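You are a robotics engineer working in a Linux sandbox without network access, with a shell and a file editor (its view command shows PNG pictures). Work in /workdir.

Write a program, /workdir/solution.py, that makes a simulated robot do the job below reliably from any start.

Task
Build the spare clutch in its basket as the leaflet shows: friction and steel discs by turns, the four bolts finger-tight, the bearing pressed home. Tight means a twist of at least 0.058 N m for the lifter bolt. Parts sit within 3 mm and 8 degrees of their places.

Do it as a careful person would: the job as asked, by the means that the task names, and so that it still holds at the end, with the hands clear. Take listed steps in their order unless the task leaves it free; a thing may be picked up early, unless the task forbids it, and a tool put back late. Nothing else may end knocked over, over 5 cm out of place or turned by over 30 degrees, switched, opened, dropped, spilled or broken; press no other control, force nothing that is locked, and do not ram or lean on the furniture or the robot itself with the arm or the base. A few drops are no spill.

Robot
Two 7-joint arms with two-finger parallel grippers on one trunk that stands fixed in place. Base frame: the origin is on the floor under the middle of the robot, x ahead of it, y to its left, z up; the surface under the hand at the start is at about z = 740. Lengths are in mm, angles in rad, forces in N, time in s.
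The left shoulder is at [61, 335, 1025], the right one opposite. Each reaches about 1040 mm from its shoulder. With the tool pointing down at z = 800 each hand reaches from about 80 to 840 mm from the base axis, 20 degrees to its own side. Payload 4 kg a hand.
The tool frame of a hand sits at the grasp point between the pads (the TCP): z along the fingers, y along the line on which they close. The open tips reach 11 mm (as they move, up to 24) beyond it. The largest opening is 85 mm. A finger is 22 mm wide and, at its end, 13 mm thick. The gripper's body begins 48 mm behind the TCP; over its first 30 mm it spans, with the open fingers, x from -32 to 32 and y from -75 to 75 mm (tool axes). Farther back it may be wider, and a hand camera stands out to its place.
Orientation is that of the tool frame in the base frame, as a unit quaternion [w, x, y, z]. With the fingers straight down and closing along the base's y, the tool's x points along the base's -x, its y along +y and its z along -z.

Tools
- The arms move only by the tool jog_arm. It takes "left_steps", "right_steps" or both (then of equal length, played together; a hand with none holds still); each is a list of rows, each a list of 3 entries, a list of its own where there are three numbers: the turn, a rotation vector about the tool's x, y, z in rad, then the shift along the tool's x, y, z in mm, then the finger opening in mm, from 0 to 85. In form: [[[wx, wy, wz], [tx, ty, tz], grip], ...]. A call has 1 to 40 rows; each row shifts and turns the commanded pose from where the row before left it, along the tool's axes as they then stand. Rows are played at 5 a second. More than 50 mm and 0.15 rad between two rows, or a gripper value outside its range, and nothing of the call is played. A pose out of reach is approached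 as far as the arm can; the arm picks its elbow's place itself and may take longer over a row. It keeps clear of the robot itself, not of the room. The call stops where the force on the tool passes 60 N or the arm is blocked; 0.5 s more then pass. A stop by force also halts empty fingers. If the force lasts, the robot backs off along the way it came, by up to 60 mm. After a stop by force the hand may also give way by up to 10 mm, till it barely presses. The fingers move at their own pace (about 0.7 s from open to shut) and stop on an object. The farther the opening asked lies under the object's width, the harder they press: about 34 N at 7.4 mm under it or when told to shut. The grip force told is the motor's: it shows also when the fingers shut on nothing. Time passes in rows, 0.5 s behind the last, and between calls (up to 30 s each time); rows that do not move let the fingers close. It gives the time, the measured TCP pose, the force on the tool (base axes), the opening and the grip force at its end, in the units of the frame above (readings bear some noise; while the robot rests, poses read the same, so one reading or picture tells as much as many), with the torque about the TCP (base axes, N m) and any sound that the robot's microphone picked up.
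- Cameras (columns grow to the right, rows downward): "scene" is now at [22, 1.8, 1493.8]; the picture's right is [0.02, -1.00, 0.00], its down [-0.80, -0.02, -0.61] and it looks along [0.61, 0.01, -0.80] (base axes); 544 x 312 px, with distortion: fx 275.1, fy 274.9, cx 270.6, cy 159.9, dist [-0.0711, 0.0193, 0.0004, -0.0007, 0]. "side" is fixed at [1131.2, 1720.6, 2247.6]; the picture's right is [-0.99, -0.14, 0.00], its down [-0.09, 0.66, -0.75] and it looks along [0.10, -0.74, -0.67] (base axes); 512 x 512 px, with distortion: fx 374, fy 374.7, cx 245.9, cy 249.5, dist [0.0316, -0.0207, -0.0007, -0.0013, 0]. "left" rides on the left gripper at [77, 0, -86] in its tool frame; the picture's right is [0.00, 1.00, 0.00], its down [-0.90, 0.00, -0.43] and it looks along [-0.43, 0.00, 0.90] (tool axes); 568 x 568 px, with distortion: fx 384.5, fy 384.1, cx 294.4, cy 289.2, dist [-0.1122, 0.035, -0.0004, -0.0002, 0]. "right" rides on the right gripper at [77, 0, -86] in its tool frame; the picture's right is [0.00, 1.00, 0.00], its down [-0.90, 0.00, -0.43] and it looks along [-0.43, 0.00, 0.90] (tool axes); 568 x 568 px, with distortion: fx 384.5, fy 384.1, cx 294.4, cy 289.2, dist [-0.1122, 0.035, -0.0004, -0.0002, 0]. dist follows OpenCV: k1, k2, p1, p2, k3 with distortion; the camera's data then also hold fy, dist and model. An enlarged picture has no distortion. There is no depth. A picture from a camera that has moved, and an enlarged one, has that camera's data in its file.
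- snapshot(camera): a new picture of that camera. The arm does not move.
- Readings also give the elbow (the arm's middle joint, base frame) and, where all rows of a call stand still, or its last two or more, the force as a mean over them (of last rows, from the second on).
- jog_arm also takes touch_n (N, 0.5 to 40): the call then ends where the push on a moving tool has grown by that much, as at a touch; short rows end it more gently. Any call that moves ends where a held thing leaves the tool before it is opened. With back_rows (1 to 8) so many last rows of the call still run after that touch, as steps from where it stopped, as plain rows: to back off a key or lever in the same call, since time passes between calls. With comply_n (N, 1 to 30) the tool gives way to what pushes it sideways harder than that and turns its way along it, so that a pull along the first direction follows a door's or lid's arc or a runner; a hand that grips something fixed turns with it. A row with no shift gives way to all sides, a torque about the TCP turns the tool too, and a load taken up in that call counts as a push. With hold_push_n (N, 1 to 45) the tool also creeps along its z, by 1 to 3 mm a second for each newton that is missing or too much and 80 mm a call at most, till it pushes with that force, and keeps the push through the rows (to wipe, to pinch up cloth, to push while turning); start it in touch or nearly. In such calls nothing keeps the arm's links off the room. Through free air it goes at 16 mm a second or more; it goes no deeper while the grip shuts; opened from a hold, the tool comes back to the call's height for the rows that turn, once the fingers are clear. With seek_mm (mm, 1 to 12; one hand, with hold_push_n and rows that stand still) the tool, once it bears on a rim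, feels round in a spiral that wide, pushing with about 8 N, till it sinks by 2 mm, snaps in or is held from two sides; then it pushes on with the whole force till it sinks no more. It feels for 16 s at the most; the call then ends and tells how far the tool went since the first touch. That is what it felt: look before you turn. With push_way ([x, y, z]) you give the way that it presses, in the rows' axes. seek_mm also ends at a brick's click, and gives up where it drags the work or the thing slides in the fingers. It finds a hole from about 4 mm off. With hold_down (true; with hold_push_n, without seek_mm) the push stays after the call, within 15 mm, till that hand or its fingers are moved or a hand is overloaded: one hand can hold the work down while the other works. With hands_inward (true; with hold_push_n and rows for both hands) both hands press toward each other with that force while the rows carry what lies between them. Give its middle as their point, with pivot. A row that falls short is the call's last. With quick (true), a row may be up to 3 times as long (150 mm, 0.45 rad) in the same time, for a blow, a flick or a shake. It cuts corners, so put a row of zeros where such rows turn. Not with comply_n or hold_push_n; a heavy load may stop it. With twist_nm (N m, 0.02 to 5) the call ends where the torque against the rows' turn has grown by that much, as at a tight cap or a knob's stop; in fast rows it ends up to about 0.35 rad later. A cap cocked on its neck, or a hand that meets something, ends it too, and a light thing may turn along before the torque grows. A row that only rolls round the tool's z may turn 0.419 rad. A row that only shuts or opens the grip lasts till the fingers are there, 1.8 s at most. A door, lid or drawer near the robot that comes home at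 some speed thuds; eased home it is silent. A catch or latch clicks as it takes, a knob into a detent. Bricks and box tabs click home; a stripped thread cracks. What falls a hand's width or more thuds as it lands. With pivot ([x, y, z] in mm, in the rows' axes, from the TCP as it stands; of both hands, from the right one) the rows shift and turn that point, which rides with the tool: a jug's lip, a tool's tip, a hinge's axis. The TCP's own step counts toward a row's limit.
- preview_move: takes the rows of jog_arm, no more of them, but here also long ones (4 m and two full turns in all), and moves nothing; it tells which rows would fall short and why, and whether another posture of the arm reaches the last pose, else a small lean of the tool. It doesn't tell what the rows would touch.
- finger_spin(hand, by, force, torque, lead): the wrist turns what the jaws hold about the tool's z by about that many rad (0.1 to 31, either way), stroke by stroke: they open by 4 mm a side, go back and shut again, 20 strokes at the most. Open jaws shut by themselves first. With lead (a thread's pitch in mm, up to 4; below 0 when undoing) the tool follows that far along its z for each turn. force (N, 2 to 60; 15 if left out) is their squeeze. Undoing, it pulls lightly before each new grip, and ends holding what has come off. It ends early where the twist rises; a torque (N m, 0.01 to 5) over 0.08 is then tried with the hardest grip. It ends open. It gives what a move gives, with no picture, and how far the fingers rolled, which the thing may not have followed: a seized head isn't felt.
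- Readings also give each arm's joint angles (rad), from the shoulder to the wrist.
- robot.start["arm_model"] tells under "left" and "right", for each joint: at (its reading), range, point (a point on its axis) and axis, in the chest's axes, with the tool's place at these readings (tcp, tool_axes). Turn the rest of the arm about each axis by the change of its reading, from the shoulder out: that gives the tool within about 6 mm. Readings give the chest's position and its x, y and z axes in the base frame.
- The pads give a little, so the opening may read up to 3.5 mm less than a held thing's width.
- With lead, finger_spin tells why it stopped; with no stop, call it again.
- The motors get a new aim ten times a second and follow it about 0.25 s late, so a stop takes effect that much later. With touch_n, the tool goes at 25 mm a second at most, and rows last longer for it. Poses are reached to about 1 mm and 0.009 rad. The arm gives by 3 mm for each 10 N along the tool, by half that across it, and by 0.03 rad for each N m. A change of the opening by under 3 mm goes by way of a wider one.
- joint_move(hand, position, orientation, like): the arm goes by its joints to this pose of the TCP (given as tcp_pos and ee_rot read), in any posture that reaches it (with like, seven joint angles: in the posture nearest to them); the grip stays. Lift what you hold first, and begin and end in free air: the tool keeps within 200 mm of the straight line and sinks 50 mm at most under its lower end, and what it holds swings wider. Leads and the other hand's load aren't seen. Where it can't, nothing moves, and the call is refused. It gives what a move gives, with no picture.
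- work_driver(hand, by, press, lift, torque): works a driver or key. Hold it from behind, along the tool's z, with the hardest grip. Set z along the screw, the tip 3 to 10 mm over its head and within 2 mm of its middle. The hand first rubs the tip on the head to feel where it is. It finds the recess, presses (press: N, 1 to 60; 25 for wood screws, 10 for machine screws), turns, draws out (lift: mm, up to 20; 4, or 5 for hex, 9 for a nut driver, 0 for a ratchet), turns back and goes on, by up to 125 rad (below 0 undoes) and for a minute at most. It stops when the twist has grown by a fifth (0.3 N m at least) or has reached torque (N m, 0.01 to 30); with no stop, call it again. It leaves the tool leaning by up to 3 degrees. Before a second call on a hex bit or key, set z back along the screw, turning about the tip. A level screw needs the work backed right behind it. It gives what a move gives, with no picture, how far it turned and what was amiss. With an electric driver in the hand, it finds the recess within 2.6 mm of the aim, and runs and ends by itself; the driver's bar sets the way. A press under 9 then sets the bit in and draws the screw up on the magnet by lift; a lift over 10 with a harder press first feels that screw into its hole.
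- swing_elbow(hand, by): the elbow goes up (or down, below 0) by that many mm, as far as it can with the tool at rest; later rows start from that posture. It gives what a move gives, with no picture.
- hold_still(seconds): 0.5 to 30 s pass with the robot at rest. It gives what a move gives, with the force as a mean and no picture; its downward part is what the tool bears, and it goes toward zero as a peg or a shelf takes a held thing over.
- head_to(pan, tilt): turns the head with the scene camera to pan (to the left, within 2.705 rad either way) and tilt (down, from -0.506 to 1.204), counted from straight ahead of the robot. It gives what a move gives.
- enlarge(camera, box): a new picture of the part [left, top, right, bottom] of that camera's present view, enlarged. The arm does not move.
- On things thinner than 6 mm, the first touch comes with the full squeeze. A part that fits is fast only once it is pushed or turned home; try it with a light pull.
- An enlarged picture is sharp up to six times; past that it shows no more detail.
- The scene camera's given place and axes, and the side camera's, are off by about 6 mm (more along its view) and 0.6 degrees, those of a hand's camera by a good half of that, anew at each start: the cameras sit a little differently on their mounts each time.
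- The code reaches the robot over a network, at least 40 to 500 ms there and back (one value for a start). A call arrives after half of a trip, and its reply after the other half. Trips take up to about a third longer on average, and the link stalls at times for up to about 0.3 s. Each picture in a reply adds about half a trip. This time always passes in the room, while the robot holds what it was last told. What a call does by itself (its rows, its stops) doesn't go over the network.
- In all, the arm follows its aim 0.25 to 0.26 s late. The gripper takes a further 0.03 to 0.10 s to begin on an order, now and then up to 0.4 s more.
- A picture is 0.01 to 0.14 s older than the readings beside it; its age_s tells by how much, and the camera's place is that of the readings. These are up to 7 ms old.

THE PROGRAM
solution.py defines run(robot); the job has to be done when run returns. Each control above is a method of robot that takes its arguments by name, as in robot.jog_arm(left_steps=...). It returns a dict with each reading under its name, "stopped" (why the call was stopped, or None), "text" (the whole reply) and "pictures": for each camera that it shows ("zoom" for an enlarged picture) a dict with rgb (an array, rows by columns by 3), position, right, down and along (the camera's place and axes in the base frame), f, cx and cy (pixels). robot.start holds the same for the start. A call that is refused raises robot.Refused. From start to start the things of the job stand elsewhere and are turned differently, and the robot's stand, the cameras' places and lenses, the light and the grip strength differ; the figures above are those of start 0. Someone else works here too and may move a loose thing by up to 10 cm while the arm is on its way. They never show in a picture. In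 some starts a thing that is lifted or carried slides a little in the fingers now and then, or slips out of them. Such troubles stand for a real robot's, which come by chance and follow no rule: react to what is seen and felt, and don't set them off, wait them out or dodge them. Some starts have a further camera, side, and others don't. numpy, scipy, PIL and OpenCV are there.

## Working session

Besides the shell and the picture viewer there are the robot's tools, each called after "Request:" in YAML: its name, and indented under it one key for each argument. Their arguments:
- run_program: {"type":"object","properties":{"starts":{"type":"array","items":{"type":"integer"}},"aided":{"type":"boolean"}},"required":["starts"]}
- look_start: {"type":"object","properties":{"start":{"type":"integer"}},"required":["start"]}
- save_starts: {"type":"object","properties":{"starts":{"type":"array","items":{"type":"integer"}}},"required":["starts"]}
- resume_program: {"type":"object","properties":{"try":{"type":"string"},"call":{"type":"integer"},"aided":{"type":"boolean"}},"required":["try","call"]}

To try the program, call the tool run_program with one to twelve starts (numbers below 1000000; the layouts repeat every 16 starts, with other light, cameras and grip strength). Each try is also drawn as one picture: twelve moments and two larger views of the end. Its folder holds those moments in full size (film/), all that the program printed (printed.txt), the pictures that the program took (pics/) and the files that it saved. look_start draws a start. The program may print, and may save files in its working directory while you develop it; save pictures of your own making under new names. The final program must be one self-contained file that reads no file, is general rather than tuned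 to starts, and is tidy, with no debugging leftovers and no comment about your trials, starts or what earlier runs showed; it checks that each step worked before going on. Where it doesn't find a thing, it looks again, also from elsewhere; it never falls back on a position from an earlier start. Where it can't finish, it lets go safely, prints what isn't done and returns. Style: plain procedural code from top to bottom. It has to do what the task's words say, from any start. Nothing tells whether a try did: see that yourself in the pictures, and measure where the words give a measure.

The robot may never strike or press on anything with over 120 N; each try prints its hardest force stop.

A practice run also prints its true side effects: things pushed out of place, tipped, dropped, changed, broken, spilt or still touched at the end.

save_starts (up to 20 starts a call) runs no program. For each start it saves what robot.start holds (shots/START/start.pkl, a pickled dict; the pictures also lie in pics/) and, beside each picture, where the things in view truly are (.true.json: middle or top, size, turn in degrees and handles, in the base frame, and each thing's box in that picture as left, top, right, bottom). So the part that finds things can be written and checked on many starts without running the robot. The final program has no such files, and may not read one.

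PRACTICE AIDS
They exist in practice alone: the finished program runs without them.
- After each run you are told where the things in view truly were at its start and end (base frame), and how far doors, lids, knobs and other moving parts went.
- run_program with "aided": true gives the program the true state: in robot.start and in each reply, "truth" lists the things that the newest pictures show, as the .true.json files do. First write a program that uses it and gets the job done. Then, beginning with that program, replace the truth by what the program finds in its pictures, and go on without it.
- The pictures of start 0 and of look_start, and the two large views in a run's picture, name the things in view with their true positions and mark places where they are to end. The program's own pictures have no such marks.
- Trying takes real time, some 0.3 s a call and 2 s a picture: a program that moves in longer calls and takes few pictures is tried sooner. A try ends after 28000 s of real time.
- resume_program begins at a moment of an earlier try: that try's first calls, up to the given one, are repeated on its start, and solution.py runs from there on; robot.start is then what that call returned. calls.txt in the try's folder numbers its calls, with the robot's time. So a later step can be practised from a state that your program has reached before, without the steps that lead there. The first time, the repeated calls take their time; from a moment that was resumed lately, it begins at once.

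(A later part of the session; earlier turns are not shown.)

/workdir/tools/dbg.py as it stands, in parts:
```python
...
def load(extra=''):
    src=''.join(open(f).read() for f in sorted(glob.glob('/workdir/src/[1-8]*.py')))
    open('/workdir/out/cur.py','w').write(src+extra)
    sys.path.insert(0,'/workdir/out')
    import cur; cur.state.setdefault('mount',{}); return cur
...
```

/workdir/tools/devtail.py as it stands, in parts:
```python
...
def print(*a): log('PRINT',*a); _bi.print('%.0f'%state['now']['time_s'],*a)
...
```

```bash
cd /workdir; cat src/60_grasp.py src/70_job.py
```

```text
# ---------------------------------------------------------------- taking and setting

ASIDES = np.vstack([[0, 0], [0, 0], circle(0.9, corners=4), circle(1.7, corners=4, first=45)])


def turns_of(part):
    return np.array([turn('z', yaw) for yaw in range(0, 360, part['period'])])


def choose_grip(thing, seat=None, grips=None):
    """The hand, the grip and the tool's pose on the part that suit both the thing as it lies and its seat."""
    part, around, least, choice = thing['part'], obstacles(but=thing), np.inf, None
    first = hand_for(thing['pose'][:3, 3])
    for hand in sorted(HANDS, key=lambda hand: hand != first):
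        for grip in sorted(grips or part['grips'], key=lambda grip: grip['cost']):
            cost = grip['cost'] + 30 * (hand != first)
            if cost > least:
                break
            holds = turns_of(part) @ grip['tool']
            balls = np.vstack([hand_balls(grip['opening']), hand_balls(grip['width'])])
            taking = efforts(hand, thing['pose'] @ holds, balls, around, 55)
            taking += [min(0.3 * apart(thing['pose'] @ hold, tool_pose(hand)), 5) for hold in holds]
            if seat is not None and cost + taking.min() < least:
                cost += efforts(hand, lifted(seat, part['drop']) @ holds, hand_balls(grip['release']), around, 55).min()
            if cost + taking.min() < least:
                least, choice = cost + taking.min(), (hand, grip, holds[taking.argmin()])
    if not choice:
        raise OutOfReach(f'no hand can get at the {part["name"]}')
    return choice


def open_to(hand, opening):
    if state['grip'][hand] != opening:
        jog(hand, opening=opening)


def hover(hand, thing, grip, hold, frame=0):
    """Brings the open hand over the thing and takes a picture of it, at least frame in radius."""
    travel(hand, lifted(thing['pose'] @ hold, 45))
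    open_to(hand, grip['opening'])
    return picture_of(hand, middle_of(thing['part'], thing['pose']), max(thing['part']['shape']['radius'] + 14, frame))


def size_up(thing, seat=None, grips=None):
    """Hovers over the thing and measures it until the hand stands ready for the grip that suits it best."""
    part = thing['part']
    hand, grip, hold = choose_grip(thing, seat, grips)
    for _ in range(3):
        views, planned = [thing['view'], hover(hand, thing, grip, hold)], thing['pose'] @ hold
        pose, support = closer(part, views, shift(*middle_of(part, thing['pose'])[:2], thing['level']), 8, 3)
        free_pose, free_support = refine(part, thing['pose'], views, FREE)
        if free_support > support + 0.08:
            pose, support = free_pose, free_support
        if support < 0.45:
            raise Trouble(f'the {part["name"]} is not where it was')
        thing['pose'], hovering = pose, hand
        hand, grip, hold = choose_grip(thing, seat, grips)
        change = inverse(planned) @ pose @ hold
        if hand == hovering and np.linalg.norm(change[:3, 3]) < 25 and np.linalg.norm(rotation_vector(change)) < 0.7:
            open_to(hand, grip['opening'])
            return hand, grip, hold
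    raise Trouble(f'the {part["name"]} looks different each time')


def close_in(hand, goal):
    """Lowers the fingers straight down to the goal, feeling their way."""
    settle(hand, placed(goal, np.r_[goal[:2, 3], max(state['aim'][hand][2, 3], goal[2, 3] + 15)]))
    if jog(hand, lifted(goal, 5), pace=4.5, touch_n=6):
        raise Trouble('the fingers have met something')
    if jog(hand, goal, pace=1.5, touch_n=4):
        rise(hand, 0.4)
    elif apart(tool_pose(hand), goal) > 0.7:
        settle(hand, goal)


def pick(thing, seat):
    """Takes hold of the thing so that it can be set in the seat.  Returns the hand that holds it."""
    hand, grip, hold = size_up(thing, seat)
    close_in(hand, thing['pose'] @ hold)
    state['release'] = grip['opening']
    jog(hand, opening=0)
    if abs(opening_of(hand) - grip['width']) > 3:
        raise Trouble(f'the fingers hold {opening_of(hand):.0f} mm instead of {grip["width"]:.0f} mm')
    x, _, z = (inverse(tool_pose(hand)) @ thing['pose'] @ hold)[:3, 3]
    forget(thing)
    state['held'][hand] = {'part': thing['part'], 'grip': grip, 'in hand': shift(x, 0, z) @ inverse(hold),
                           'from': tool_pose(hand)}
    return hand


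def draw_near(thing):
    """Takes a thing that no proper grip reaches between the fingers anyhow, and slides it toward the robot."""
    part = thing['part']
    widest = max(grip['opening'] for grip in part['grips'])
    hand, grip, hold = size_up(thing, grips=[dict(grip, tool=turn('z', yaw) @ grip['tool']) for grip in part['grips']
                                             if grip['opening'] == widest for yaw in range(0, part['period'], 15)])
    tool, rim = thing['pose'] @ hold, moved(inverse(hold) @ shift(z=4), hull_of(part))
    balls = np.vstack([hand_balls(widest), np.c_[rim, np.full(len(rim), 3)]])
    ways = [way for length in (120, 80, 45) for way in circle(length, corners=18) if way[0] < -0.4 * length]
    for way in sorted(ways, key=lambda way: way[0]):
        tools = np.array([shift(*share * way, 2) @ tool for share in np.linspace(0.2, 1, 12)])
        if clearances(tools, balls, obstacles(but=thing)).min() > -1:
            close_in(hand, tool)
            state['release'] = widest
            jog(hand, opening=0)
            jog(hand, shift(*way, 2) @ state['aim'][hand], pace=4, touch_n=10)
            thing['pose'] = shift(*(tool_pose(hand) - tool)[:2, 3]) @ thing['pose']
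            let_go(hand, widest)
            return
    raise Trouble(f'there is no room to draw the {part["name"]} nearer')


def check_hold(hand, view):
    """Finds how the held part sits between the fingers by now."""
    held = state['held'][hand]
    pads = shift(z=tip_reach(opening_of(hand)) - 3)

    def in_hand(move):
        return pads @ screw(move) @ inverse(pads) @ held['in hand']

    def in_camera(move, view):
        return inverse(camera_of(view)) @ view['tool'] @ in_hand(move)

    def fitted(spread, start=0, doubt=0.0):
        reaches = np.geomspace(2.5, 0.35, 7)
        move, support = fit_edges(held['part']['shape'], [view], in_camera, np.array(spread), reaches, start)
        return move, support[0] - doubt

    fits = [fitted((0.8, 0.7, 1.5, 0.02, 0.03, 0.03))]
    if fits[0][1] < 0.58:
        fits += [fitted((3, 0.7, 5, 0.07, 0.2, 0.1), np.array([x, 0, z, 0, tilt, 0]), 0.08)
                 for x in (-4, 0, 4) for z in (-3, 1, 5) for tilt in (-0.2, 0, 0.2)]
    move, support = max(fits, key=lambda fit: fit[1])
    if support < 0.33 or opening_of(hand) < held['grip']['width'] - 4:
        raise Trouble(f'the {held["part"]["name"]} has slipped')
    held['in hand'] = in_hand(move)


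def upright(pose, level):
    return shift(*pose[:2, 3], level) @ turn('z', heading(pose))


def follow(base, view):
    """Measures again where the base lies and how it is turned; all that is on the shaft goes with it."""
    if base['part'] is not BASKET:
        pose, support = refine(base['part'], base['pose'], [view], (0.7, 0.7, 0.3, 0.002, 0.002, 0.06), 2)
        if support > 0.3:
            move_clutch(upright(pose, base['pose'][2, 3]) @ inverse(base['pose']))


def move_clutch(change):
    for thing in state['built'][1:]:
        thing['pose'] = change @ thing['pose']


def line_up(hand, base, offset):
    """Brings the held part over its seat and measures both.  Returns the tool's pose that would seat it."""
    held = state['held'][hand]
    part, radius = held['part'], held['part']['shape']['radius']
    goal = base['pose'] @ offset @ inverse(held['in hand'])
    for _ in range(3):
        travel(hand, goal)
        middle = middle_of(part, tool_pose(hand) @ held['in hand'])
        view = picture_of(hand, middle - [0, 0, 8 * (radius < 20)], max(radius + 18, 52))
        check_hold(hand, view)
        if radius < 40:
            hide(view, moved(view['tool'] @ held['in hand'], hull_of(part, 1)))
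            follow(base, view)
        planned, goal = goal, base['pose'] @ offset @ inverse(held['in hand'])
        if np.abs(goal - planned)[:3, 3].max() < 5 and np.linalg.norm(rotation_vector(inverse(planned) @ goal)) < 0.1:
            return goal
    raise Trouble(f'the {part["name"]} does not keep still in the fingers')


def set_down(hand, base, offset):
    """Lowers the held part into its seat, which lies at this offset from the base, and lets go of it there."""
    held = state['held'][hand]
    part, balls = held['part'], hand_balls(held['grip']['release'])
    offsets = offset @ turns_of(part)
    tools = lifted(base['pose'] @ offsets, part['drop']) @ inverse(held['in hand'])
    offset = offsets[efforts(hand, tools, balls, obstacles(), 55).argmin()]
    entry = part['entry'] - (inverse(state['bench']) @ base['pose'] @ offset)[2, 3]
    for attempt, aside in enumerate(ASIDES):
        goal = shift(*aside) @ line_up(hand, base, offset)
        heights = np.arange(0, part['drop'] + 0.1, 0.25)
        free = clearances(np.array([lifted(goal, height) for height in heights]), balls, obstacles()).min(1) > 0.7
        early = max(heights[free.argmax()] if free.any() else part['drop'], min(entry - 6, part['drop'] - 14))
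        settle(hand, lifted(goal, max(entry, early) + 5))
        touched = jog(hand, lifted(goal, early if early else -2.5), pace=1.5, touch_n=5)
        if touched and tool_pose(hand)[2, 3] - goal[2, 3] > part['drop'] + 2 and attempt % 2 == 0:
            bear_down(hand, 8, 3, seek_mm=3)
        proud = tool_pose(hand)[2, 3] - goal[2, 3]
        if proud < part['drop'] + 2:
            if touched and early:
                rise(hand, max(early - proud, 0.8))
            let_go(hand, held['grip']['release'])
            return
    raise Trouble(f'the {part["name"]} does not go into its seat')


def let_go(hand, opening):
    state['held'].pop(hand, None)
    jog(hand, opening=opening)


def recover():
    """After trouble: puts back what the hand at work still holds, and leaves its fingers open."""
    hand = state['active']
    held = state['held'].get(hand)
    if held:
        call('hold_still', seconds=1)
    try:
        if held and opening_of(hand) > held['grip']['width'] - 4:
            rise(hand, held['part']['shape']['radius'])
            travel(hand, lifted(held['from'], held['part']['shape']['radius'] + 30))
            jog(hand, held['from'], pace=3, touch_n=5)
    except Trouble as trouble:
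        print(f'The {held["part"]["name"]} was not put back: {trouble}.')
    state['last'] = np.r_[tool_pose(hand)[:2, 3], state['bench'][2, 3] + 10]
    if state['grip'][hand] == 0:
        let_go(hand, state['release'])


# ---------------------------------------------------------------- the job

SEATED = 1.5, 1.5, 2, 0.04, 0.04, 0.06
DISCS = (FRICTION, 43), (STEEL, 46), (FRICTION, 47.6), (STEEL, 50.5), (FRICTION, 52)
STEPS = ('basket found', 'four-post plate set', 'discs stacked', 'clutch centre set', 'springs set',
         'lifter plate set', 'bolts set', 'bolts tight', 'bearing pressed home')


def in_seat(part, pose, seat):
    error = inverse(seat) @ pose
    turned = abs(wrapped(heading(error), part['period'])) if part['period'] in (45, 90) else 0
    return apart(pose, seat) < part['play'] and -3 < error[2, 3] < 2.5 and lean(error) < part['lean'] and turned < 5


def shows(part, pose, view):
    """Whether the colour there speaks for the part; a steel disc has to cover the friction disc under it."""
    if part is STEEL:
        return likeness(FRICTION, pose, view) < 0.4
    return part is BOLT or likeness(part, pose, view) > 0.3


def inspect(part, base, offset):
    """The part as it lies on the clutch, by one view or, if that leaves doubt, by two; None if it is not there."""
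    views, radius = [], part['shape']['radius']
    for slant in (25, 18):
        point = middle_of(part, base['pose'] @ offset)
        views.append(look(state['active'], point, max(radius + 20, 56), 175 + radius / 2, views, slant))
        follow(base, views[-1])
        seat = base['pose'] @ offset
        fits = [best_turn(part, seat, views, SEATED, 5 if part is BOLT else 1)]
        if len(views) > 1:
            for view in views:
                for thing in state['built']:
                    if thing['part'] is part and radius < 20:
                        hide(view, moved(thing['pose'], hull_of(part)))
            entry = state['bench'][2, 3] + part['entry'] - seat[2, 3]
            fits += [best_turn(part, lifted(seat, height), views, FREE, 3) for height in np.arange(2, entry + 3, 4)]
            fits += [closer(part, views, upright(seat, seat[2, 3]), 25 if radius > 20 else 50, 3)]
        for pose, support in sorted(fits, key=lambda fit: -fit[1] - 0.05 * in_seat(part, fit[0], seat)):
            if support > 0.42 and shows(part, pose, views[-1]) and (in_seat(part, pose, seat) or len(views) > 1):
                return dict(part=part, pose=pose, view=views[-1], level=seat[2, 3])
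    return None


def install(part, base, offset):
    """Fetches a part and sets it at this offset from the base, again and again until it sits there."""
    tried, thing = [], None
    for _ in range(10):
        taken, thing = thing is not None, thing or find(part, tried)
        tried.append(thing['pose'])
        try:
            try:
                hand = pick(thing, base['pose'] @ offset)
            except OutOfReach:
                if taken:
                    raise
                draw_near(thing)
            else:
                taken = True
                set_down(hand, base, offset)
                state['last'] = state['bench'][:3, 3]
        except Trouble as trouble:
            print(f'Trying again: {trouble}.')
            recover()
        thing = inspect(part, base, offset) if taken else None
        if thing and in_seat(part, thing['pose'], base['pose'] @ offset):
            thing['pose'] = upright(thing['pose'], thing['level'])
            state['built'].append(thing)
            return thing
        if taken and not thing:
            survey(state['last'], 380)
    raise Trouble(f'the {part["name"]} could not be put in')


def tighten(bolt, lifter):
    """Spins a bolt that stands in its hole down with the fingers until the twist tells that it is tight."""
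    hole = min((shift(x, y, -2.7) for x, y in POSTS), key=lambda hole: apart(bolt['pose'], lifter['pose'] @ hole))

    def measure(view, spread):
        follow(lifter, view)
        home = lifter['pose'] @ hole
        start = placed(bolt['pose'], np.r_[home[:2, 3], bolt['pose'][2, 3]])
        pose, support = best_turn(BOLT, start, [view], spread)
        proud = pose[2, 3] - home[2, 3]
        bolt['pose'] = shift(*home[:2, 3], home[2, 3] + np.clip(proud, 0, 7)) @ turn('z', heading(pose))
        return proud if support > 0.35 else np.inf

    for _ in range(4):
        try:
            hand, grip, hold = choose_grip(bolt, grips=BOLT['grips'][:1])
            measure(hover(hand, bolt, grip, hold, 55), (1, 1, 0.5, 0.04, 0.04, 0.2))
            hand, grip, hold = choose_grip(bolt, grips=BOLT['grips'][:1])
            travel(hand, lifted(bolt['pose'] @ hold, 30))
            close_in(hand, bolt['pose'] @ hold)
        except Trouble as trouble:
            print(f'Trying again: {trouble}.')
            continue
        rolled, tight = 0, False
        while not tight and rolled < 45:
            reply = call('finger_spin', hand=hand, by=min(31, 46 - rolled), lead=1.0, torque=0.1)
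            rolled += max(float(reply['fingers rolled']), 3)
            tight = 'twist' in (reply['stopped'] or '')
        state['aim'][hand], state['grip'][hand] = tool_pose(hand), opening_of(hand)
        bolt['pose'] = upright(bolt['pose'], max(bolt['pose'][2, 3] - rolled / 6.3, (lifter['pose'] @ hole)[2, 3]))
        open_to(hand, 20)
        rise(hand, 50)
        proud = measure(picture_of(hand, middle_of(BOLT, bolt['pose']), 55), (0.4, 0.4, 2, 0.01, 0.01, 0.2))
        if tight and proud < 1.8:
            return
    raise Trouble('a bolt does not come tight')


def true_up(lifter):
    """Turns the clutch back to the leaflet's angle, if tightening has turned it on its shaft."""
    for _ in range(3):
        if abs(wrapped(heading(inverse(state['bench']) @ lifter['pose']), 90)) < 3.5:
            return
        hand, grip, hold = choose_grip(lifter, grips=LIFTER['grips'][:1])
        follow(lifter, hover(hand, lifter, grip, hold))
        close_in(hand, lifter['pose'] @ hold)
        state['release'] = grip['release']
        jog(hand, opening=0)
        astray = wrapped(heading(inverse(state['bench']) @ lifter['pose']), 90)
        back = lifter['pose'] @ turn('z', -astray) @ inverse(lifter['pose'])
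        jog(hand, back @ state['aim'][hand], twist_nm=1.0)
        move_clutch(back)
        let_go(hand, grip['release'])
        rise(hand, 50)
        follow(lifter, picture_of(hand, middle_of(LIFTER, lifter['pose']), 55))
    print('The clutch may stand a little turned on its shaft.')


def press_home(bearing, lifter):
    """Presses the bearing into the lifter plate with the shut fingertips until it sits on the pocket's floor."""
    press = dict(width=0, opening=0, cost=0, tool=shift(z=8) @ DOWN @ shift(z=-tip_reach(0)))
    for force in (30, 38, 45):
        bearing['pose'] = lifter['pose'] @ shift(z=3)
        hand, _, hold = choose_grip(bearing, grips=[press])
        follow(lifter, hover(hand, bearing, press, hold, 55))
        close_in(hand, lifted(bearing['pose'] @ hold, 3))
        bear_down(hand, force, 10)
        proud = tool_pose(hand)[2, 3] - (bearing['pose'] @ hold)[2, 3]
        rise(hand, 30)
        open_to(hand, 50)
        thing = inspect(BEARING, lifter, shift(z=3))
        if proud < 1.2 and thing and in_seat(BEARING, thing['pose'], bearing['pose']):
            return
    raise Trouble('the bearing does not go home')


def begin(robot):
    start = robot.start
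    chest = shift(*start['chest position'])
    chest[:3, :3] = Rotation.from_matrix(np.transpose(start['chest axes'])).as_matrix()
    state.update(robot=robot, now=dict(start), model=start['arm_model'], chest=chest, whole=start['pictures'],
                 mount={}, held={}, things=[], active='right', release=40, done=0,
                 bias={hand: np.zeros(3) for hand in HANDS})
    state['aim'] = {hand: tool_pose(hand) for hand in HANDS}
    state['grip'] = {hand: opening_of(hand) for hand in HANDS}


def assemble():
    basket = locate_basket()
    for hand in HANDS:
        calibrate(hand)
        for point in tiles(hand, 240):
            survey(point, 380)
    state['done'] = 1
    plate = install(PLATE, basket, shift(z=38))
    state['done'] = 2
    for disc, level in DISCS:
        install(disc, basket, shift(z=level))
    state['done'] = 3
    follow(plate, look('right', middle_of(PLATE, plate['pose']), 60, 190))
    centre = install(CENTRE, plate, shift(z=6))
    core = dict(part=CORE, pose=centre['pose'])
    state['built'].append(core)
    state['done'] = 4
    for x, y in POSTS:
        install(SPRING, core, shift(x, y, 3.5))
    state['done'] = 5
    lifter = install(LIFTER, core, shift(z=30.7))
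    state['done'] = 6
    bolts = [install(BOLT, lifter, shift(x, y, 1.7)) for x, y in POSTS]
    state['done'] = 7
    for number in (0, 2, 1, 3) * 2:
        tighten(bolts[number], lifter)
    true_up(lifter)
    state['done'] = 8
    press_home(install(BEARING, lifter, shift(z=5)), lifter)
    state['done'] = 9


def run(robot):
    begin(robot)
    try:
        assemble()
        print('The clutch is built.')
    except (Trouble, robot.Refused) as trouble:
        print(f'Stopped: {trouble}. Not done: {", ".join(STEPS[state["done"]:])}.')
    try:
        if 'bench' in state:
            recover()
            park(state['active'])
    except (Trouble, robot.Refused) as trouble:
        print(f'The hand is not back at rest: {trouble}.')
```

```bash
cd /workdir; ls tools runs; cat tools/build.sh tools/devtail.py tools/resume.sh tools/lg.sh tools/dbg.py tools/fake.py tools/sv.py
```

```text
runs:
002_start1
003_start0
004_start0
005_start0
006_start0
007_start0
008_start0
008_start1
009_start0
010_start0
011_start0
012_start0
013_start0
014_start0
014_start1
014_start10
014_start12
014_start13
014_start14
014_start15
014_start2
014_start3
014_start5
014_start6
014_start8
015_start0
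015_start10
015_start3
016_start3
017_start3
018_start1
018_start10
018_start12
018_start13
018_start14
018_start15
018_start2
018_start3
018_start4
018_start5
018_start6
018_start8

tools:
base.py
build.sh
collect.py
dbg.py
devtail.py
fake.py
geo.py
hdr.py
kin.py
layouts.py
lg.sh
mont.py
resume.sh
sv.py
tile.py
#!/bin/sh
cd /workdir; cat src/[1-8]*.py "$@" > solution.py; python -m py_compile solution.py

# ================= development only
import pickle as _pk, time as _tm, traceback as _tb, io as _io, base64 as _b64, zlib as _zl, builtins as _bi
np.set_printoptions(precision=2,suppress=True,linewidth=200)
_LOG=open('log.txt','w'); _N=[0,0]; TRUTH={}; RESUME=None
_KINDS=dict(BASKET=BASKET,PLATE=PLATE,FRICTION=FRICTION,STEEL=STEEL,CENTRE=CENTRE,CORE=CORE,SPRING=SPRING,LIFTER=LIFTER,BOLT=BOLT,BEARING=BEARING)
def kind(part): return next((k for k,v in _KINDS.items() if v is part),'?')
def log(*a): _bi.print(*a,file=_LOG,flush=True)
def print(*a): log('PRINT',*a); _bi.print('%.0f'%state['now']['time_s'],*a)
def ps(P): return '(%.1f %.1f %.1f h%.1f l%.1f)'%(*P[:3,3],heading(P) if P[2,2]>0 else heading(P@DOWN),min(lean(P),180-lean(P)))
_TN=dict(PLATE='four-post',FRICTION='friction',STEEL='steel',CENTRE='centre',CORE='centre',SPRING='spring',LIFTER='lifter plate',BOLT='bolt',BEARING='bearing',BASKET='basket')
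def tr(part,pose):
    c=[t for t in TRUTH.get('last') or [] if _TN[kind(part)] in t['name']]
    if not c: return ''
    m=middle_of(part,pose); t=min(c,key=lambda t:np.linalg.norm(m-t['centre']))
    return 'T[%s z%s y%s t%s]'%(np.round(m-t['centre'],1)[:2],t['foot_top_z'],t['yaw'],t['tilt'])
_call=call
def call(control,**a):
    _N[0]+=1
    try: r=_call(control,**a)
    except Exception as e:
        log('  ',_N[0],control,'EXC',e); raise
    h=a.get('hand') or a.get('camera') or ('left' if 'left_steps' in a else 'right')
    if h in HANDS and control!='enlarge':
        e=''
        if control=='joint_move': e=' e%s'%(np.array(r[h+'_tcp_pos'])-a['position']).round(1)+(' DQ%.2f'%np.abs(angles_of(h)-a['like']).max() if np.abs(angles_of(h)-a['like']).max()>0.1 else '')
        log('    %d %.0f %s %s %s w%.1f/%.0f F%s%s %s %s %s'%(_N[0],r['time_s'],{'jog_arm':'jog','joint_move':'jm'}.get(control,control),h[0],ps(tool_pose(h)),r[h+'_grip_width'],r[h+'_grasp_force'],np.array(r[h+'_force']).round(0).astype(int),e,('STOP '+r['stopped'][:130].split(';')[0]) if r['stopped'] else '',('HEARD %s'%r['heard']) if r.get('heard') else '',('rolled %s/%s M%s'%(r.get('fingers rolled'),r.get('strokes'),r[h+'_moment'])) if control=='finger_spin' else ''))
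        if 'hold_push_n' in a or (control=='finger_spin' and r['stopped']): log('    EXTRA',{k:v for k,v in r.items() if k not in state['robot'].start and k not in('text','pictures','truth')},r['stopped'])
    T=r.get('truth')
    if T: TRUTH['last']=T['things'] if isinstance(T,dict) else T
    if 'pictures' in r and r['pictures']: TRUTH['pic']=r['pictures']
    return r
class _P(_pk.Pickler):
    def persistent_id(s,o):
        if isinstance(o,dict):
            if 'image' in o and 'lens' in o: return 'view'
            for k,v in _KINDS.items():
                if v is o: return k
        if o is state.get('robot'): return 'view'
class _U(_pk.Unpickler):
    def persistent_load(s,k): return _KINDS.get(k)
def dumps(o):
    b=_io.BytesIO(); _P(b,4).dump(o); return b.getvalue()
def loads(b): return _U(_io.BytesIO(b)).load()
def small_state():
    s={k:v for k,v in state.items() if k not in('now','whole')}
    s['now']={k:v for k,v in state['now'].items() if k not in('pictures','truth','text','arm_model')}
    s['whole']={h:dict(state['whole'][h],rgb=np.zeros(state['whole'][h]['rgb'].shape[:2]+(0,))) for h in HANDS}
    return s
_picture_of=picture_of
def picture_of(hand,point,radius):
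    v=_picture_of(hand,point,radius); _N[1]+=1; v['n']=_N[1]
    p=dict(TRUTH['pic']['zoom']); rgb=p.pop('rgb'); cv2.imwrite('v%03d.png'%_N[1],rgb[:,:,::-1],[cv2.IMWRITE_PNG_COMPRESSION,1])
    open('v%03d.pkl'%_N[1],'wb').write(dumps(dict(pic=p,hand=hand,tool=v['tool'],opening=v['opening'],point=point,radius=radius,truth=TRUTH.get('last'),state=small_state(),by=[f.name for f in _tb.extract_stack() if f.name not in('w','picture_of')][-3:])))
    log('    %d pic v%03d'%(_N[0],_N[1])); return v
_DEPTH=[0]; _RET=[]; _POS=[0]; _QUIET=[0]
def _wrap(name,before=None,after=None,top=False,quiet=False):
    f=globals().get(name)
    if f is None: return
    def w(*a,**k):
        outer=top and _DEPTH[0]==0
        if outer:
            _POS[0]+=1
            if _POS[0]<=len(_RET): return _RET[_POS[0]-1]
            if name not in('survey','look','follow','locate_basket'):
                open('ck%04d.pkl'%_N[0],'wb').write(dumps((small_state(),_RET,_N)))
                log('== call %d t%.0f cpu%.0f %s %s'%(_N[0],state['now']['time_s'],_tm.process_time(),name,kind(a[0]) if name=='install' else ''))
        if before and not _QUIET[0]: log('  '+name,before(*a,**k))
        _DEPTH[0]+=top; _QUIET[0]+=quiet
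        try: r=f(*a,**k)
        except Trouble as e:
            if not getattr(e,'seen',0): e.seen=1; log('  TROUBLE in',name,e)
            raise
        finally: _DEPTH[0]-=top; _QUIET[0]-=quiet
        if after and not _QUIET[0]: log('  '+name,'->',after(r,*a,**k))
        if outer: _RET.append(r)
        return r
    globals()[name]=w
def _g(grip): return 'w%.0f c%.1f'%(grip['width'],grip['cost'])
_wrap('calibrate',after=lambda r,h:(h,ps(state['bench']),state['mount'][h][:3,3],state['bias'][h]),top=True)
_wrap('solve_mount',after=lambda r,*a:'%s %.2f'%(ps(r[1]),r[2]))
_wrap('locate_basket',after=lambda r,*a:ps(r['pose']),top=True)
_wrap('survey',top=True)
_wrap('notice',quiet=True,after=lambda r,v,*a,**k:' '.join('%s%s%.2f'%(kind(t['part'])[:3],ps(t['pose']),t['merit']) for t in state['things'] if t.get('view') is v)+' | %d'%len(state['things']))
_wrap('find',after=lambda r,p,*a,**k:'%s %s %s'%(kind(p),ps(r['pose']),tr(p,r['pose'])))
_wrap('closer',quiet=True,after=lambda r,p,*a,**k:'%s %s %.2f %s'%(kind(p),ps(r[0]),r[1],tr(p,r[0])))
_wrap('best_turn',quiet=True,after=lambda r,p,*a,**k:'%s %s %.2f %s'%(kind(p),ps(r[0]),r[1],tr(p,r[0])))
_wrap('refine',after=lambda r,p,q,*a,**k:'%s %s from %s %.2f %s'%(kind(p),ps(r[0]),ps(q),r[1],tr(p,r[0])))
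_wrap('likeness',after=lambda r,p,*a,**k:'%s %.2f'%(kind(p),r))
_wrap('choose_grip',after=lambda r,t,*a,**k:'%s %s %s'%(r[0],_g(r[1]),ps(t['pose']@r[2])))
_HS=[]
_fit_edges=fit_edges
def fit_edges(*a,**k):
    r=_fit_edges(*a,**k); _HS.append(r); del _HS[:-40]; return r
def _hb(h,v): _HS.clear(); return ps(v['tool']@state['held'][h]['in hand'])
def _ha(r,h,v):
    P=v['tool']@state['held'][h]['in hand']; return '%s %s %s'%(ps(P),' '.join('%s%.2f'%(np.r_[m[:3],np.degrees(m[3:6])].round(1),s[0]) for m,s in _HS[:2]+sorted(_HS[2:],key=lambda f:-f[1][0])[:1]),tr(state['held'][h]['part'],P))
_wrap('check_hold',before=_hb,after=_ha)
_wrap('pick',after=lambda r,*a,**k:r)
_wrap('set_down'); _wrap('line_up',after=lambda r,*a:ps(r))
_wrap('inspect',after=lambda r,p,b,o,*a,**k:('%s %s seat %s in=%s %s'%(kind(p),ps(r['pose']),ps(b['pose']@o),in_seat(p,r['pose'],b['pose']@o),tr(p,r['pose'])) if r else None))
for _n in ('install','tighten','true_up','press_home','final_check'): _wrap(_n,top=True)
for _n in ('travel','recover','close_in','size_up','draw_near'): _wrap(_n)
_wrap('look',top=True); _wrap('follow',top=True)
_begin=begin
def begin(robot):
    if RESUME is None: return _begin(robot)
    s,ret,n=loads(_zl.decompress(_b64.b64decode(RESUME)))
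    state.update(s); state['robot']=robot; state['built']=[t for t in state['built'] if t['part'] is not CORE]
    state['now'].update({k:v for k,v in robot.start.items()}); _RET[:]=ret; _N[:]=n
_run=run
def run(robot):
    try: _run(robot)
    except Exception: log(_tb.format_exc()); _bi.print(_tb.format_exc()[-600:])
    log('END',state['now']['time_s'],state['now'].get('hardest press of base, trunk or arm so far'),'cpu',_tm.process_time())
#!/bin/sh
# usage: resume.sh runs/NNN/ckXXXX.pkl
cd /workdir; python -c "
import sys,zlib,base64
print('RESUME=%r'%base64.b64encode(zlib.compress(open(sys.argv[1],'rb').read())).decode())" $1 > out/resume_tail.py
tools/build.sh tools/devtail.py out/resume_tail.py
#!/bin/sh
# lg.sh run fromcall tocall
awk -v a=$2 -v b=$3 '{ if ($1 ~ /^[0-9]+$/) n=$1; if ($1=="==") n=$3+0.5; if (n>=a && n<=b) print }' /workdir/runs/$1/log.txt | grep -v "likeness" | sed 's/stopped in row/row/; s/the force on the tool changed by as much as was asked/touch/; s/ (left hand)//; s/ (right hand)//; s/^  *//' | cut -c1-${4:-190}
import sys, glob, pickle, numpy as np, cv2, types
def load(extra=''):
    src=''.join(open(f).read() for f in sorted(glob.glob('/workdir/src/[1-8]*.py')))
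    open('/workdir/out/cur.py','w').write(src+extra)
    sys.path.insert(0,'/workdir/out')
    import cur; cur.state.setdefault('mount',{}); return cur
def L(f): return pickle.load(open(f,'rb'))
def draw(m,view,items,zoom=1.0,text='',crop=None):
    im=np.clip(view['image']-25,0,255).astype(np.uint8)[:,:,::-1]
    im=(im*(0.6+0.4*view['clear'][...,None])).astype(np.uint8)
    im=np.ascontiguousarray(cv2.resize(im,None,fx=zoom,fy=zoom,interpolation=cv2.INTER_CUBIC))
    allp=[]
    for shape,pose in items:
        P,uv,n,sc=m.outline_in(view,shape,m.inverse(m.camera_of(view))@pose)
        allp.append(uv)
        for u in (uv+0.5)*zoom-0.5: cv2.circle(im,(int(u[0]*16),int(u[1]*16)),int(16*0.8),(0,255,0),-1,cv2.LINE_AA,4)
    if crop and allp and len(np.vstack(allp)):
        u=np.vstack(allp)*zoom; c=(u.min(0)+u.max(0))/2; r=(u.max(0)-u.min(0)).max()*0.62
        M=np.array([[crop/2/r,0,crop/2-c[0]*crop/2/r],[0,crop/2/r,crop/2-c[1]*crop/2/r]])
        im=cv2.warpAffine(im,M,(crop,crop),flags=cv2.INTER_AREA)
    cv2.putText(im,text,(3,14),0,0.45,(0,255,255),1)
    return im
def sheet(ims,name,cols=3,size=None):
    if size: ims=[cv2.resize(i,(size,size),interpolation=cv2.INTER_AREA) for i in ims]
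    ims=list(ims)
    while len(ims)%cols: ims.append(np.zeros_like(ims[0]))
    cv2.imwrite('/workdir/out/'+name+'.png',np.vstack([np.hstack(ims[i:i+cols]) for i in range(0,len(ims),cols)]))
np.set_printoptions(precision=2,suppress=True,linewidth=170)

def fit_dims(m,builder,dims,free,groups,reaches,shared=(),verbose=True):
    """groups: list of dict(views, place(x,view,shared)->in_camera, spread). dims dict; free names."""
    from scipy.spatial import cKDTree
    dims=dict(dims); X=[np.zeros(len(g['spread'])) for g in groups]; ns=len(shared); xs=np.zeros(ns); nd=len(free)
    N=nd+ns+sum(len(x) for x in X); d0=np.array([dims[k] for k in free])
    for reach in reaches:
        sh=builder(**dims); alt=[builder(**{**dims,k:dims[k]+0.25}) for k in free]
        rows=[];off=nd+ns; sup=[]
        for g,x in zip(groups,X):
            for v in g['views']:
                T=g['place'](x,v,xs); P,uv,n,sc=m.outline_in(v,sh,T)
                if len(P)<12: continue
                miss,w=m.nearest_edges(v,uv,n,max(reach*sc,2.0)); J=np.zeros((len(P),N))
                for k,a in enumerate(alt):
                    P2,uv2,n2,_=m.outline_in(v,a,T); d,i=cKDTree(np.c_[P2,n2**2,n2[:,0]*n2[:,1]]).query(np.c_[P,n**2,n[:,0]*n[:,1]])
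                    J[:,k]=np.where(d<1.6,((uv2[i]-uv)*n).sum(1)/0.25,0); J[np.abs(J[:,k])<0.15*sc,k]=0
                for k in range(ns):
                    e=np.eye(ns)[k]*shared[k]*1e-3; J[:,nd+k]=((m.pixels(v,m.moved(g['place'](x,v,xs+e),P))-uv)*n).sum(1)/e[k]
                for k in range(len(x)):
                    e=np.eye(len(x))[k]*g['spread'][k]*1e-3; J[:,off+k]=((m.pixels(v,m.moved(g['place'](x+e,v,xs),P))-uv)*n).sum(1)/e[k]
                tol=max(reach/2.5,0.8/sc)
                rows.append(np.c_[J/sc,miss/sc,w,np.full(len(w),tol)]); sup.append(np.mean(w*np.exp(-.25*(miss/sc/tol)**2)))
            off+=len(x)
        A=np.vstack(rows); J=A[:,:N]; miss,w,tol=A[:,N:].T
        sp=np.r_[np.full(nd,2.),shared,np.concatenate([g['spread'] for g in groups])]
        cur=np.r_[np.array([dims[k] for k in free])-d0,xs,np.concatenate(X)]
        step=np.zeros(N)
        for wd in (2,1,1,1):
            t=w/(1+((miss-J@step)/(wd*tol))**2)**2/(8*tol**2)
            H=J.T*t@J+np.diag(1/sp**2); step=np.linalg.solve(H,J.T*t@miss-cur/sp**2)
        for k,name in enumerate(free): dims[name]+=step[k]
        xs=xs+step[nd:nd+ns]; off=nd+ns
        for i,x in enumerate(X): X[i]=x+step[off:off+len(x)]; off+=len(x)
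    sd=np.sqrt(np.diag(np.linalg.inv(H)))
    if verbose: print(' '.join('%s=%.2f(%.2f)'%(k,dims[k],s) for k,s in zip(free,sd)),'support',np.round(np.percentile(sup,[0,50,100]),2))
    return dims,X,xs,sd

def loads(m,f):
    K={k:getattr(m,k) for k in 'BASKET PLATE FRICTION STEEL CENTRE CORE SPRING LIFTER BOLT BEARING'.split()}
    class U(pickle.Unpickler):
        def persistent_load(s,k): return K.get(k)
    return U(open(f,'rb')).load()
def loadv(m,f):
    """view from a dev pkl (+png); sets the state as it then was"""
    d=loads(m,f); p=dict(d['pic']); p['rgb']=cv2.imread(f[:-4]+'.png')[:,:,::-1]
    if 'state' in d: m.state.update(d['state'])
    else: m.state['mount']=dict(d['mount']); m.state['bench']=d['bench']; m.state['bias']={h:np.zeros(3) for h in m.HANDS}
    v=m.view_of(p,d['hand']); v['tool'],v['opening']=d['tool'],d['opening']; v['told']=m.shift(*m.state['bias'][d['hand']])@v['told']; m.mask_fingers(v)
    v['d']=d; v['f']=f
    return v
def V(m,run,n): return loadv(m,'/workdir/runs/%s/v%03d.pkl'%(run,n))
def baked(m,f):
    """view with the mount baked into told"""
    v=loadv(m,f); v['told']=m.camera_of(v); v['hand']=None; return v
def ps(m,P): return '(%.1f %.1f %.1f h%.1f l%.1f)'%(*P[:3,3],m.heading(P) if P[2,2]>0 else m.heading(P@m.DOWN),min(m.lean(P),180-m.lean(P)))
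"""kinematic dry run with truth for vision: python tools/fake.py STARTS"""
import sys,os,glob,json,pickle,time,traceback,numpy as np
sys.path.insert(0,'/workdir/tools'); import dbg
m=dbg.load(); S=m.state
BASK={0:(535,20),1:(585,70),2:(435,70),3:(485,20),4:(535,20),5:(535,70),6:(585,-30),7:(535,20),8:(635,70),9:(435,70),10:(335,70),11:(485,70),12:(535,-30),13:(535,70),14:(535,20),15:(485,70)}
NM={'four-post plate':m.PLATE,'friction disc':m.FRICTION,'plain steel disc':m.STEEL,'clutch centre':m.CENTRE,'lifter plate':m.LIFTER,'clutch spring':m.SPRING,'lifter bolt':m.BOLT}
def truth(n):
    al={}
    for f in glob.glob('/workdir/shots/%d/pics/*.true.json'%n):
        for t in json.load(open(f))['things']: al[t['name'],tuple(t['centre'])]=t
    for f in glob.glob('/workdir/runs/014_start%d/v0*.pkl'%n):
        for t in pickle.load(open(f,'rb'))['truth'] or []:
            if not any(k[0]==t['name'] and np.linalg.norm(np.subtract(k[1],t['centre']))<5 for k in al): al[t['name'],tuple(t['centre'])]=t
    out=[]
    for t in al.values():
        p=m.BEARING if 'bearing' in t['name'] else NM.get(t['name'])
        if p is None: continue
        sl=np.eye(4)
        if t['tilt']>3 and p in (m.FRICTION,m.STEEL): sl=m.turn('y',t['tilt']*(1 if t['centre'][0]>BASK[n][0]+(150 if p is m.FRICTION else -20) else -1))
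        out.append(dict(part=p,pose=m.shift(*t['centre'])@sl@m.turn('z',t['yaw'])@m.shift(z=-p['shape']['height']/2),merit=1,level=740))
    if not any(t['part'] is m.BEARING for t in out): out.append(dict(part=m.BEARING,pose=m.shift(*json.load(open('/workdir/out/bear.json')).get(str(n),[[BASK[n][0]+330,BASK[n][1]-330]])[0],740),merit=1,level=740))
    return out
class Robot:
    class Refused(Exception): pass
    def __init__(s,n):
        s.start=pickle.load(open('/workdir/shots/%d/start.pkl'%n,'rb')); s.r={k:v for k,v in s.start.items()}; s.r['stopped']=None; s.n=0; s.big=0
    def put(s,h,P,q): s.r[h+'_tcp_pos']=P[:3,3].copy(); s.r[h+'_ee_rot']=np.roll(m.Rotation.from_matrix(P[:3,:3]).as_quat(),1); s.r[h+'_joint angles']=q; s.n+=1; return s.r
    def joint_move(s,hand,position,orientation,like):
        P=m.shift(*position); P[:3,:3]=m.Rotation.from_quat(np.roll(orientation,-1)).as_matrix(); s.r['stopped']=None
        return s.put(hand,P,like)
    def jog_arm(s,left_steps=None,right_steps=None,**k):
        h='left' if left_steps else 'right'; P=m.tool_pose(h); s.r['stopped']=None
        if k.get('hold_push_n',0)>20: P=m.lifted(P,-3)
        for w,t,g in left_steps or right_steps:
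            assert np.linalg.norm(t)<=50 and np.linalg.norm(w)<=0.15
            P=P@m.screw([*t,*w])
        s.r[h+'_grip_width']=g if g>0 else s.w
        q,ok=m.postures(h,P)
        if not ok[0]: print('   JOG out of reach',h,P[:3,3])
        return s.put(h,P,q[0])
    def hold_still(s,**k): return s.r
    def finger_spin(s,hand,**k): s.r.update({'fingers rolled':30,'stopped':'the twist',hand+'_grip_width':16}); return s.r
def main(n):
    r=Robot(n); T=truth(n); bench=m.shift(*BASK[n],740)
    print('=====',n,len(T),'things')
    m.best_matches=lambda *a,**k:[(2,bench)]; m.solve_mount=lambda *a:(np.eye(4),bench,1)
    m.picture_of=lambda h,p,rad:dict(hand=h,tool=m.tool_pose(h),told=m.tool_pose(h)@m.EYE,point=p)
    def notice(view,point,reach):
        for t in T:
            if np.abs(t['pose'][:2,3]-point[:2]).max()<reach:
                t['view']=view
                if not any(t is o for o in S['things']): S['things'].append(t)
    m.notice=notice
    m.closer=lambda part,views,spot,*a:(min((t for t in T if t['part'] is part),key=lambda t:m.apart(t['pose'],spot))['pose'],1)
    m.check_hold=m.follow=m.hide=lambda *a,**k:None; m.best_turn=m.refine=lambda part,pose,*a,**k:(pose,1); m.likeness=lambda p,*a:0 if p is m.FRICTION and S.get('cur') is m.STEEL else 1
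    def size_up(*a,**k):
        c=O['size_up'](*a,**k); r.w=c[1]['width']; return c
    def draw_near(t): p=t['pose'][:2,3].round(); O['draw_near'](t); print('   drawn',t['part']['name'],p,t['pose'][:2,3].round())
    m.draw_near=draw_near
    def pick(t,*a,**k):
        S['cur']=t['part']; h=O['pick'](t,*a,**k); T[:]=[o for o in T if o is not t]; r.w=0
        g=S['held'][h]['grip']
        if g['cost']>4 or V: print('  ',t['part']['name'],t['pose'][:2,3].round(),h,'w%.0f cost %.1f'%(g['width'],g['cost']),'tilt %.0f'%(180-m.lean(m.tool_pose(h))))
        return h
    m.size_up,m.pick=size_up,pick
    t=time.time()
    try: m.run(r)
    except Exception: print(traceback.format_exc()[-900:])
    print('calls',r.n,'cpu %.0f'%(time.time()-t))
O=dict(size_up=m.size_up,pick=m.pick,draw_near=m.draw_near); V=os.environ.get('V')
if __name__=='__main__':
    for n in sys.argv[1:]: main(int(n))
"""sv.py cols size run:n ... -> out/a.png ; held part drawn if suffix h"""
import sys,cv2,numpy as np; sys.path.insert(0,'/workdir/tools'); import dbg
cols,size=int(sys.argv[1]),int(sys.argv[2]); ims=[]; m=None; run=None
for a in sys.argv[3:]:
    if ':' in a: run,a=a.split(':')
    if a[-1] in 'hb':
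        m=m or dbg.load(); v=dbg.V(m,run,int(a[:-1])); it=[]
        H=m.state['held'].get(v['hand'])
        if a[-1]=='h' and H: it=[(H['part']['shape'],v['tool']@H['in hand'])]
        if a[-1]=='b': it=[(t['part']['shape'],t['pose']) for t in m.state['built'][-1:]]
        im=dbg.draw(m,v,it,size/v['image'].shape[0])
    else: im=cv2.imread('/workdir/runs/%s/v%03d.png'%(run,int(a)))
    im=cv2.resize(im,(size,size),interpolation=cv2.INTER_AREA); cv2.putText(im,run[-7:]+':'+a,(3,14),0,0.45,(0,255,255),1); ims.append(im)
dbg.sheet(ims,'a',cols)
```

```bash
cd /workdir; grep -c "" runs/018_*/log.txt | head -12; for r in runs/018_*; do echo $r; grep "PRINT" $r/log.txt | sort | uniq -c | sort -rn | head -6 | cut -c1-170; done; python - <<'E'
import json,glob,collections
for n in (0,5):
    al={}
    for f in glob.glob('/workdir/shots/%d/pics/*.true.json'%n):
        for t in json.load(open(f))['things']: al[t['name'],tuple(t['centre'])]=t
    print(collections.Counter(k[0] for k in al))
E
```

```text
runs/018_start1/log.txt:835
runs/018_start10/log.txt:780
runs/018_start12/log.txt:829
runs/018_start13/log.txt:1157
runs/018_start14/log.txt:497
runs/018_start15/log.txt:931
runs/018_start2/log.txt:967
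runs/018_start3/log.txt:874
runs/018_start4/log.txt:1193
runs/018_start5/log.txt:823
runs/018_start6/log.txt:886
runs/018_start8/log.txt:898
runs/018_start1
      1 PRINT The clutch is built.
runs/018_start10
      2 PRINT Trying again: no hand can get at the bolt.
      1 PRINT Trying again: the fingers hold 0 mm instead of 10 mm.
      1 PRINT Stopped: no bolt is to be seen. Not done: bolts set, bolts tight, bearing pressed home.
runs/018_start12
      5 PRINT Trying again: no hand can get at the bolt.
      2 PRINT Looking from elsewhere: the right arm was stopped on its way (stopped (right hand): the arm was blocked; the commanded pose is now the measured one).
      1 PRINT Trying again: the fingers hold 0 mm instead of 10 mm.
      1 PRINT Trying again: the bolt is not where it was.
      1 PRINT Stopped: no bolt is to be seen. Not done: bolts set, bolts tight, bearing pressed home.
runs/018_start13
      3 PRINT Trying again: the fingers have met something.
      1 PRINT Stopped: no spring is to be seen. Not done: springs set, lifter plate set, bolts set, bolts tight, bearing pressed home.
      1 PRINT Looking from elsewhere: there is no clear way for the left arm.
runs/018_start14
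      1 PRINT Trying again: the steel disc has slipped.
      1 PRINT Stopped: the steel disc could not be put in. Not done: discs stacked, clutch centre set, springs set, lifter plate set, bolts set, bolts tight, bearing pres
runs/018_start15
      1 PRINT Trying again: no hand can get at the bolt.
      1 PRINT The clutch is built.
runs/018_start2
      1 PRINT Trying again: the clutch centre is not where it was.
      1 PRINT The clutch is built.
runs/018_start3
      2 PRINT Trying again: the fingers hold 0 mm instead of 10 mm.
      2 PRINT Trying again: no hand can get at the bolt.
      1 PRINT Trying again: the bolt is not where it was.
      1 PRINT Stopped: no bolt is to be seen. Not done: bolts set, bolts tight, bearing pressed home.
runs/018_start4
      1 PRINT Trying again: there is no clear way for the left arm.
      1 PRINT Trying again: the right arm was stopped on its way (stopped (right hand): the held thing left the tool; the commanded pose is now the measured one).
      1 PRINT Trying again: the left arm was stopped on its way (stopped (left hand): the held thing left the tool; the commanded pose is now the measured one).
      1 PRINT Stopped: no bolt is to be seen. Not done: bolts set, bolts tight, bearing pressed home.
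runs/018_start5
      1 PRINT The clutch is built.
runs/018_start6
      4 PRINT Trying again: no hand can get at the bolt.
      2 PRINT Trying again: the bolt is not where it was.
      1 PRINT Trying again: the fingers hold 6 mm instead of 10 mm.
      1 PRINT Trying again: the fingers hold 0 mm instead of 10 mm.
      1 PRINT Stopped: no bolt is to be seen. Not done: bolts set, bolts tight, bearing pressed home.
runs/018_start8
      2 PRINT Trying again: the left arm was stopped on its way (stopped (left hand): the held thing left the tool; the commanded pose is now the measured one).
      1 PRINT Trying again: the right arm was stopped on its way (stopped (right hand): the held thing left the tool; the commanded pose is now the measured one).
      1 PRINT Trying again: the fingers hold 0 mm instead of 10 mm.
      1 PRINT Stopped: no bolt is to be seen. Not done: bolts set, bolts tight, bearing pressed home.
Counter({'clutch spring': 4, 'lifter bolt': 4, 'friction disc': 3, 'plain steel disc': 2, 'four-post plate': 1, 'clutch centre': 1, 'lifter plate': 1})
Counter({'clutch spring': 4, 'lifter bolt': 4, 'friction disc': 3, 'plain steel disc': 2, 'four-post plate': 1, 'clutch centre': 1, 'lifter plate': 1})
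```

```bash
cd /workdir; grep -h "choose_grip" runs/018_*/log.txt | awk '{print $4,$5}' | sort | uniq -c | sort -k2,2 -k1,1rn | awk '{printf "%s %s:%s  ", $2,$3,$1} END {print ""}'; grep -n "TROUBLE in.*no hand" runs/018_*/log.txt | cut -c1-140 | head -30; grep -n "left the\|leaves\|slipped\|HEARD" runs/018_*/log.txt | grep -v snap | cut -c1-230 | head -40
```

```text
no hand:30  w0 c0.0:4  w10 c0.0:132  w10 c3.0:12  w10 c6.0:5  w10 c12.5:3  w10 c17.6:3  w10 c9.0:3  w10 c14.8:2  w10 c18.3:2  w10 c15.5:1  w11 c0.0:56  w11 c1.5:5  w11 c3.0:4  w11 c5.1:1  w15 c2.4:20  w15 c0.0:16  w15 c2.0:9  w15 c1.2:8  w15 c4.0:6  w15 c6.0:5  w15 c3.6:4  w15 c4.4:4  w15 c3.2:2  w15 c5.2:2  w18 c0.0:78  w18 c3.0:12  w18 c6.0:2  w26 c0.0:21  w26 c3.0:2  w27 c0.0:6  w27 c14.6:2  w51 c0.0:8  w51 c1.5:6  w51 c3.0:3  w65 c0.0:22  w65 c3.0:2  w72 c14.8:2  w72 c17.8:2  w72 c6.0:2  w72 c9.0:2  
runs/018_start10/log.txt:608:  TROUBLE in choose_grip no hand can get at the bolt
runs/018_start10/log.txt:609:  TROUBLE in choose_grip no hand can get at the bolt
runs/018_start10/log.txt:615:  TROUBLE in choose_grip no hand can get at the bolt
runs/018_start10/log.txt:616:  TROUBLE in choose_grip no hand can get at the bolt
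runs/018_start12/log.txt:563:  TROUBLE in choose_grip no hand can get at the bolt
runs/018_start12/log.txt:564:  TROUBLE in choose_grip no hand can get at the bolt
runs/018_start12/log.txt:608:  TROUBLE in choose_grip no hand can get at the bolt
runs/018_start12/log.txt:615:  TROUBLE in choose_grip no hand can get at the bolt
runs/018_start12/log.txt:621:  TROUBLE in choose_grip no hand can get at the bolt
runs/018_start12/log.txt:627:  TROUBLE in choose_grip no hand can get at the bolt
runs/018_start12/log.txt:633:  TROUBLE in choose_grip no hand can get at the bolt
runs/018_start12/log.txt:639:  TROUBLE in choose_grip no hand can get at the bolt
runs/018_start12/log.txt:664:  TROUBLE in choose_grip no hand can get at the bolt
runs/018_start12/log.txt:665:  TROUBLE in choose_grip no hand can get at the bolt
runs/018_start15/log.txt:657:  TROUBLE in choose_grip no hand can get at the bolt
runs/018_start15/log.txt:658:  TROUBLE in choose_grip no hand can get at the bolt
runs/018_start3/log.txt:596:  TROUBLE in choose_grip no hand can get at the bolt
runs/018_start3/log.txt:597:  TROUBLE in choose_grip no hand can get at the bolt
runs/018_start3/log.txt:611:  TROUBLE in choose_grip no hand can get at the bolt
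runs/018_start3/log.txt:612:  TROUBLE in choose_grip no hand can get at the bolt
runs/018_start4/log.txt:633:  TROUBLE in choose_grip no hand can get at the bolt
runs/018_start6/log.txt:546:  TROUBLE in choose_grip no hand can get at the bolt
runs/018_start6/log.txt:547:  TROUBLE in choose_grip no hand can get at the bolt
runs/018_start6/log.txt:572:  TROUBLE in choose_grip no hand can get at the bolt
runs/018_start6/log.txt:573:  TROUBLE in choose_grip no hand can get at the bolt
runs/018_start6/log.txt:579:  TROUBLE in choose_grip no hand can get at the bolt
runs/018_start6/log.txt:580:  TROUBLE in choose_grip no hand can get at the bolt
runs/018_start6/log.txt:727:  TROUBLE in choose_grip no hand can get at the bolt
runs/018_start6/log.txt:728:  TROUBLE in choose_grip no hand can get at the bolt
runs/018_start8/log.txt:525:  TROUBLE in choose_grip no hand can get at the lifter plate
runs/018_start10/log.txt:588:    341 785 jog r (350.4 -292.6 782.4 h-55.4 l0.0) w0.0/22 F[0 0 0] STOP stopped in row 1 (right hand): the held thing left the tool  
runs/018_start14/log.txt:149:  TROUBLE in check_hold the steel disc has slipped
runs/018_start14/log.txt:150:PRINT Trying again: the steel disc has slipped.
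runs/018_start4/log.txt:245:    152 406 jm l (489.8 12.5 856.4 h103.6 l0.2) w0.0/19 F[0 0 0] e[4.9 2.7 0.3] STOP stopped (left hand): the held thing left the tool  
runs/018_start4/log.txt:246:  TROUBLE in travel the left arm was stopped on its way (stopped (left hand): the held thing left the tool; the commanded pose is now the measured one)
runs/018_start4/log.txt:247:PRINT Trying again: the left arm was stopped on its way (stopped (left hand): the held thing left the tool; the commanded pose is now the measured one).
runs/018_start4/log.txt:600:    346 764 jm r (509.2 -466.2 835.5 h40.2 l0.4) w0.0/19 F[0 2 0] e[  -6.4 -465.7  -55.7] DQ0.93 STOP stopped (right hand): the held thing left the tool  
runs/018_start4/log.txt:601:  TROUBLE in travel the right arm was stopped on its way (stopped (right hand): the held thing left the tool; the commanded pose is now the measured one)
runs/018_start4/log.txt:602:PRINT Trying again: the right arm was stopped on its way (stopped (right hand): the held thing left the tool; the commanded pose is now the measured one).
runs/018_start8/log.txt:176:    111 332 jm l (772.6 194.5 817.1 h171.3 l7.7) w0.0/20 F[ 0 -1 -1] e[ -1.1  -0.3 -27.1] STOP stopped (left hand): the held thing left the tool  
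runs/018_start8/log.txt:177:  TROUBLE in travel the left arm was stopped on its way (stopped (left hand): the held thing left the tool; the commanded pose is now the measured one)
runs/018_start8/log.txt:178:PRINT Trying again: the left arm was stopped on its way (stopped (left hand): the held thing left the tool; the commanded pose is now the measured one).
runs/018_start8/log.txt:254:    150 467 jm l (601.4 114.8 853.7 h101.9 l1.6) w0.0/18 F[-2 -4  0] e[14.2 46.4 -2.7] STOP stopped (left hand): the held thing left the tool  
runs/018_start8/log.txt:255:  TROUBLE in travel the left arm was stopped on its way (stopped (left hand): the held thing left the tool; the commanded pose is now the measured one)
runs/018_start8/log.txt:256:PRINT Trying again: the left arm was stopped on its way (stopped (left hand): the held thing left the tool; the commanded pose is now the measured one).
runs/018_start8/log.txt:652:    369 933 jm r (613.1 81.7 890.6 h-117.2 l11.8) w0.0/19 F[ 0 -1  0] e[ 0.3 -0.5 -0.2] STOP stopped (right hand): the held thing left the tool HEARD thud 
runs/018_start8/log.txt:653:  TROUBLE in travel the right arm was stopped on its way (stopped (right hand): the held thing left the tool; the commanded pose is now the measured one)
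runs/018_start8/log.txt:654:PRINT Trying again: the right arm was stopped on its way (stopped (right hand): the held thing left the tool; the commanded pose is now the measured one).
```

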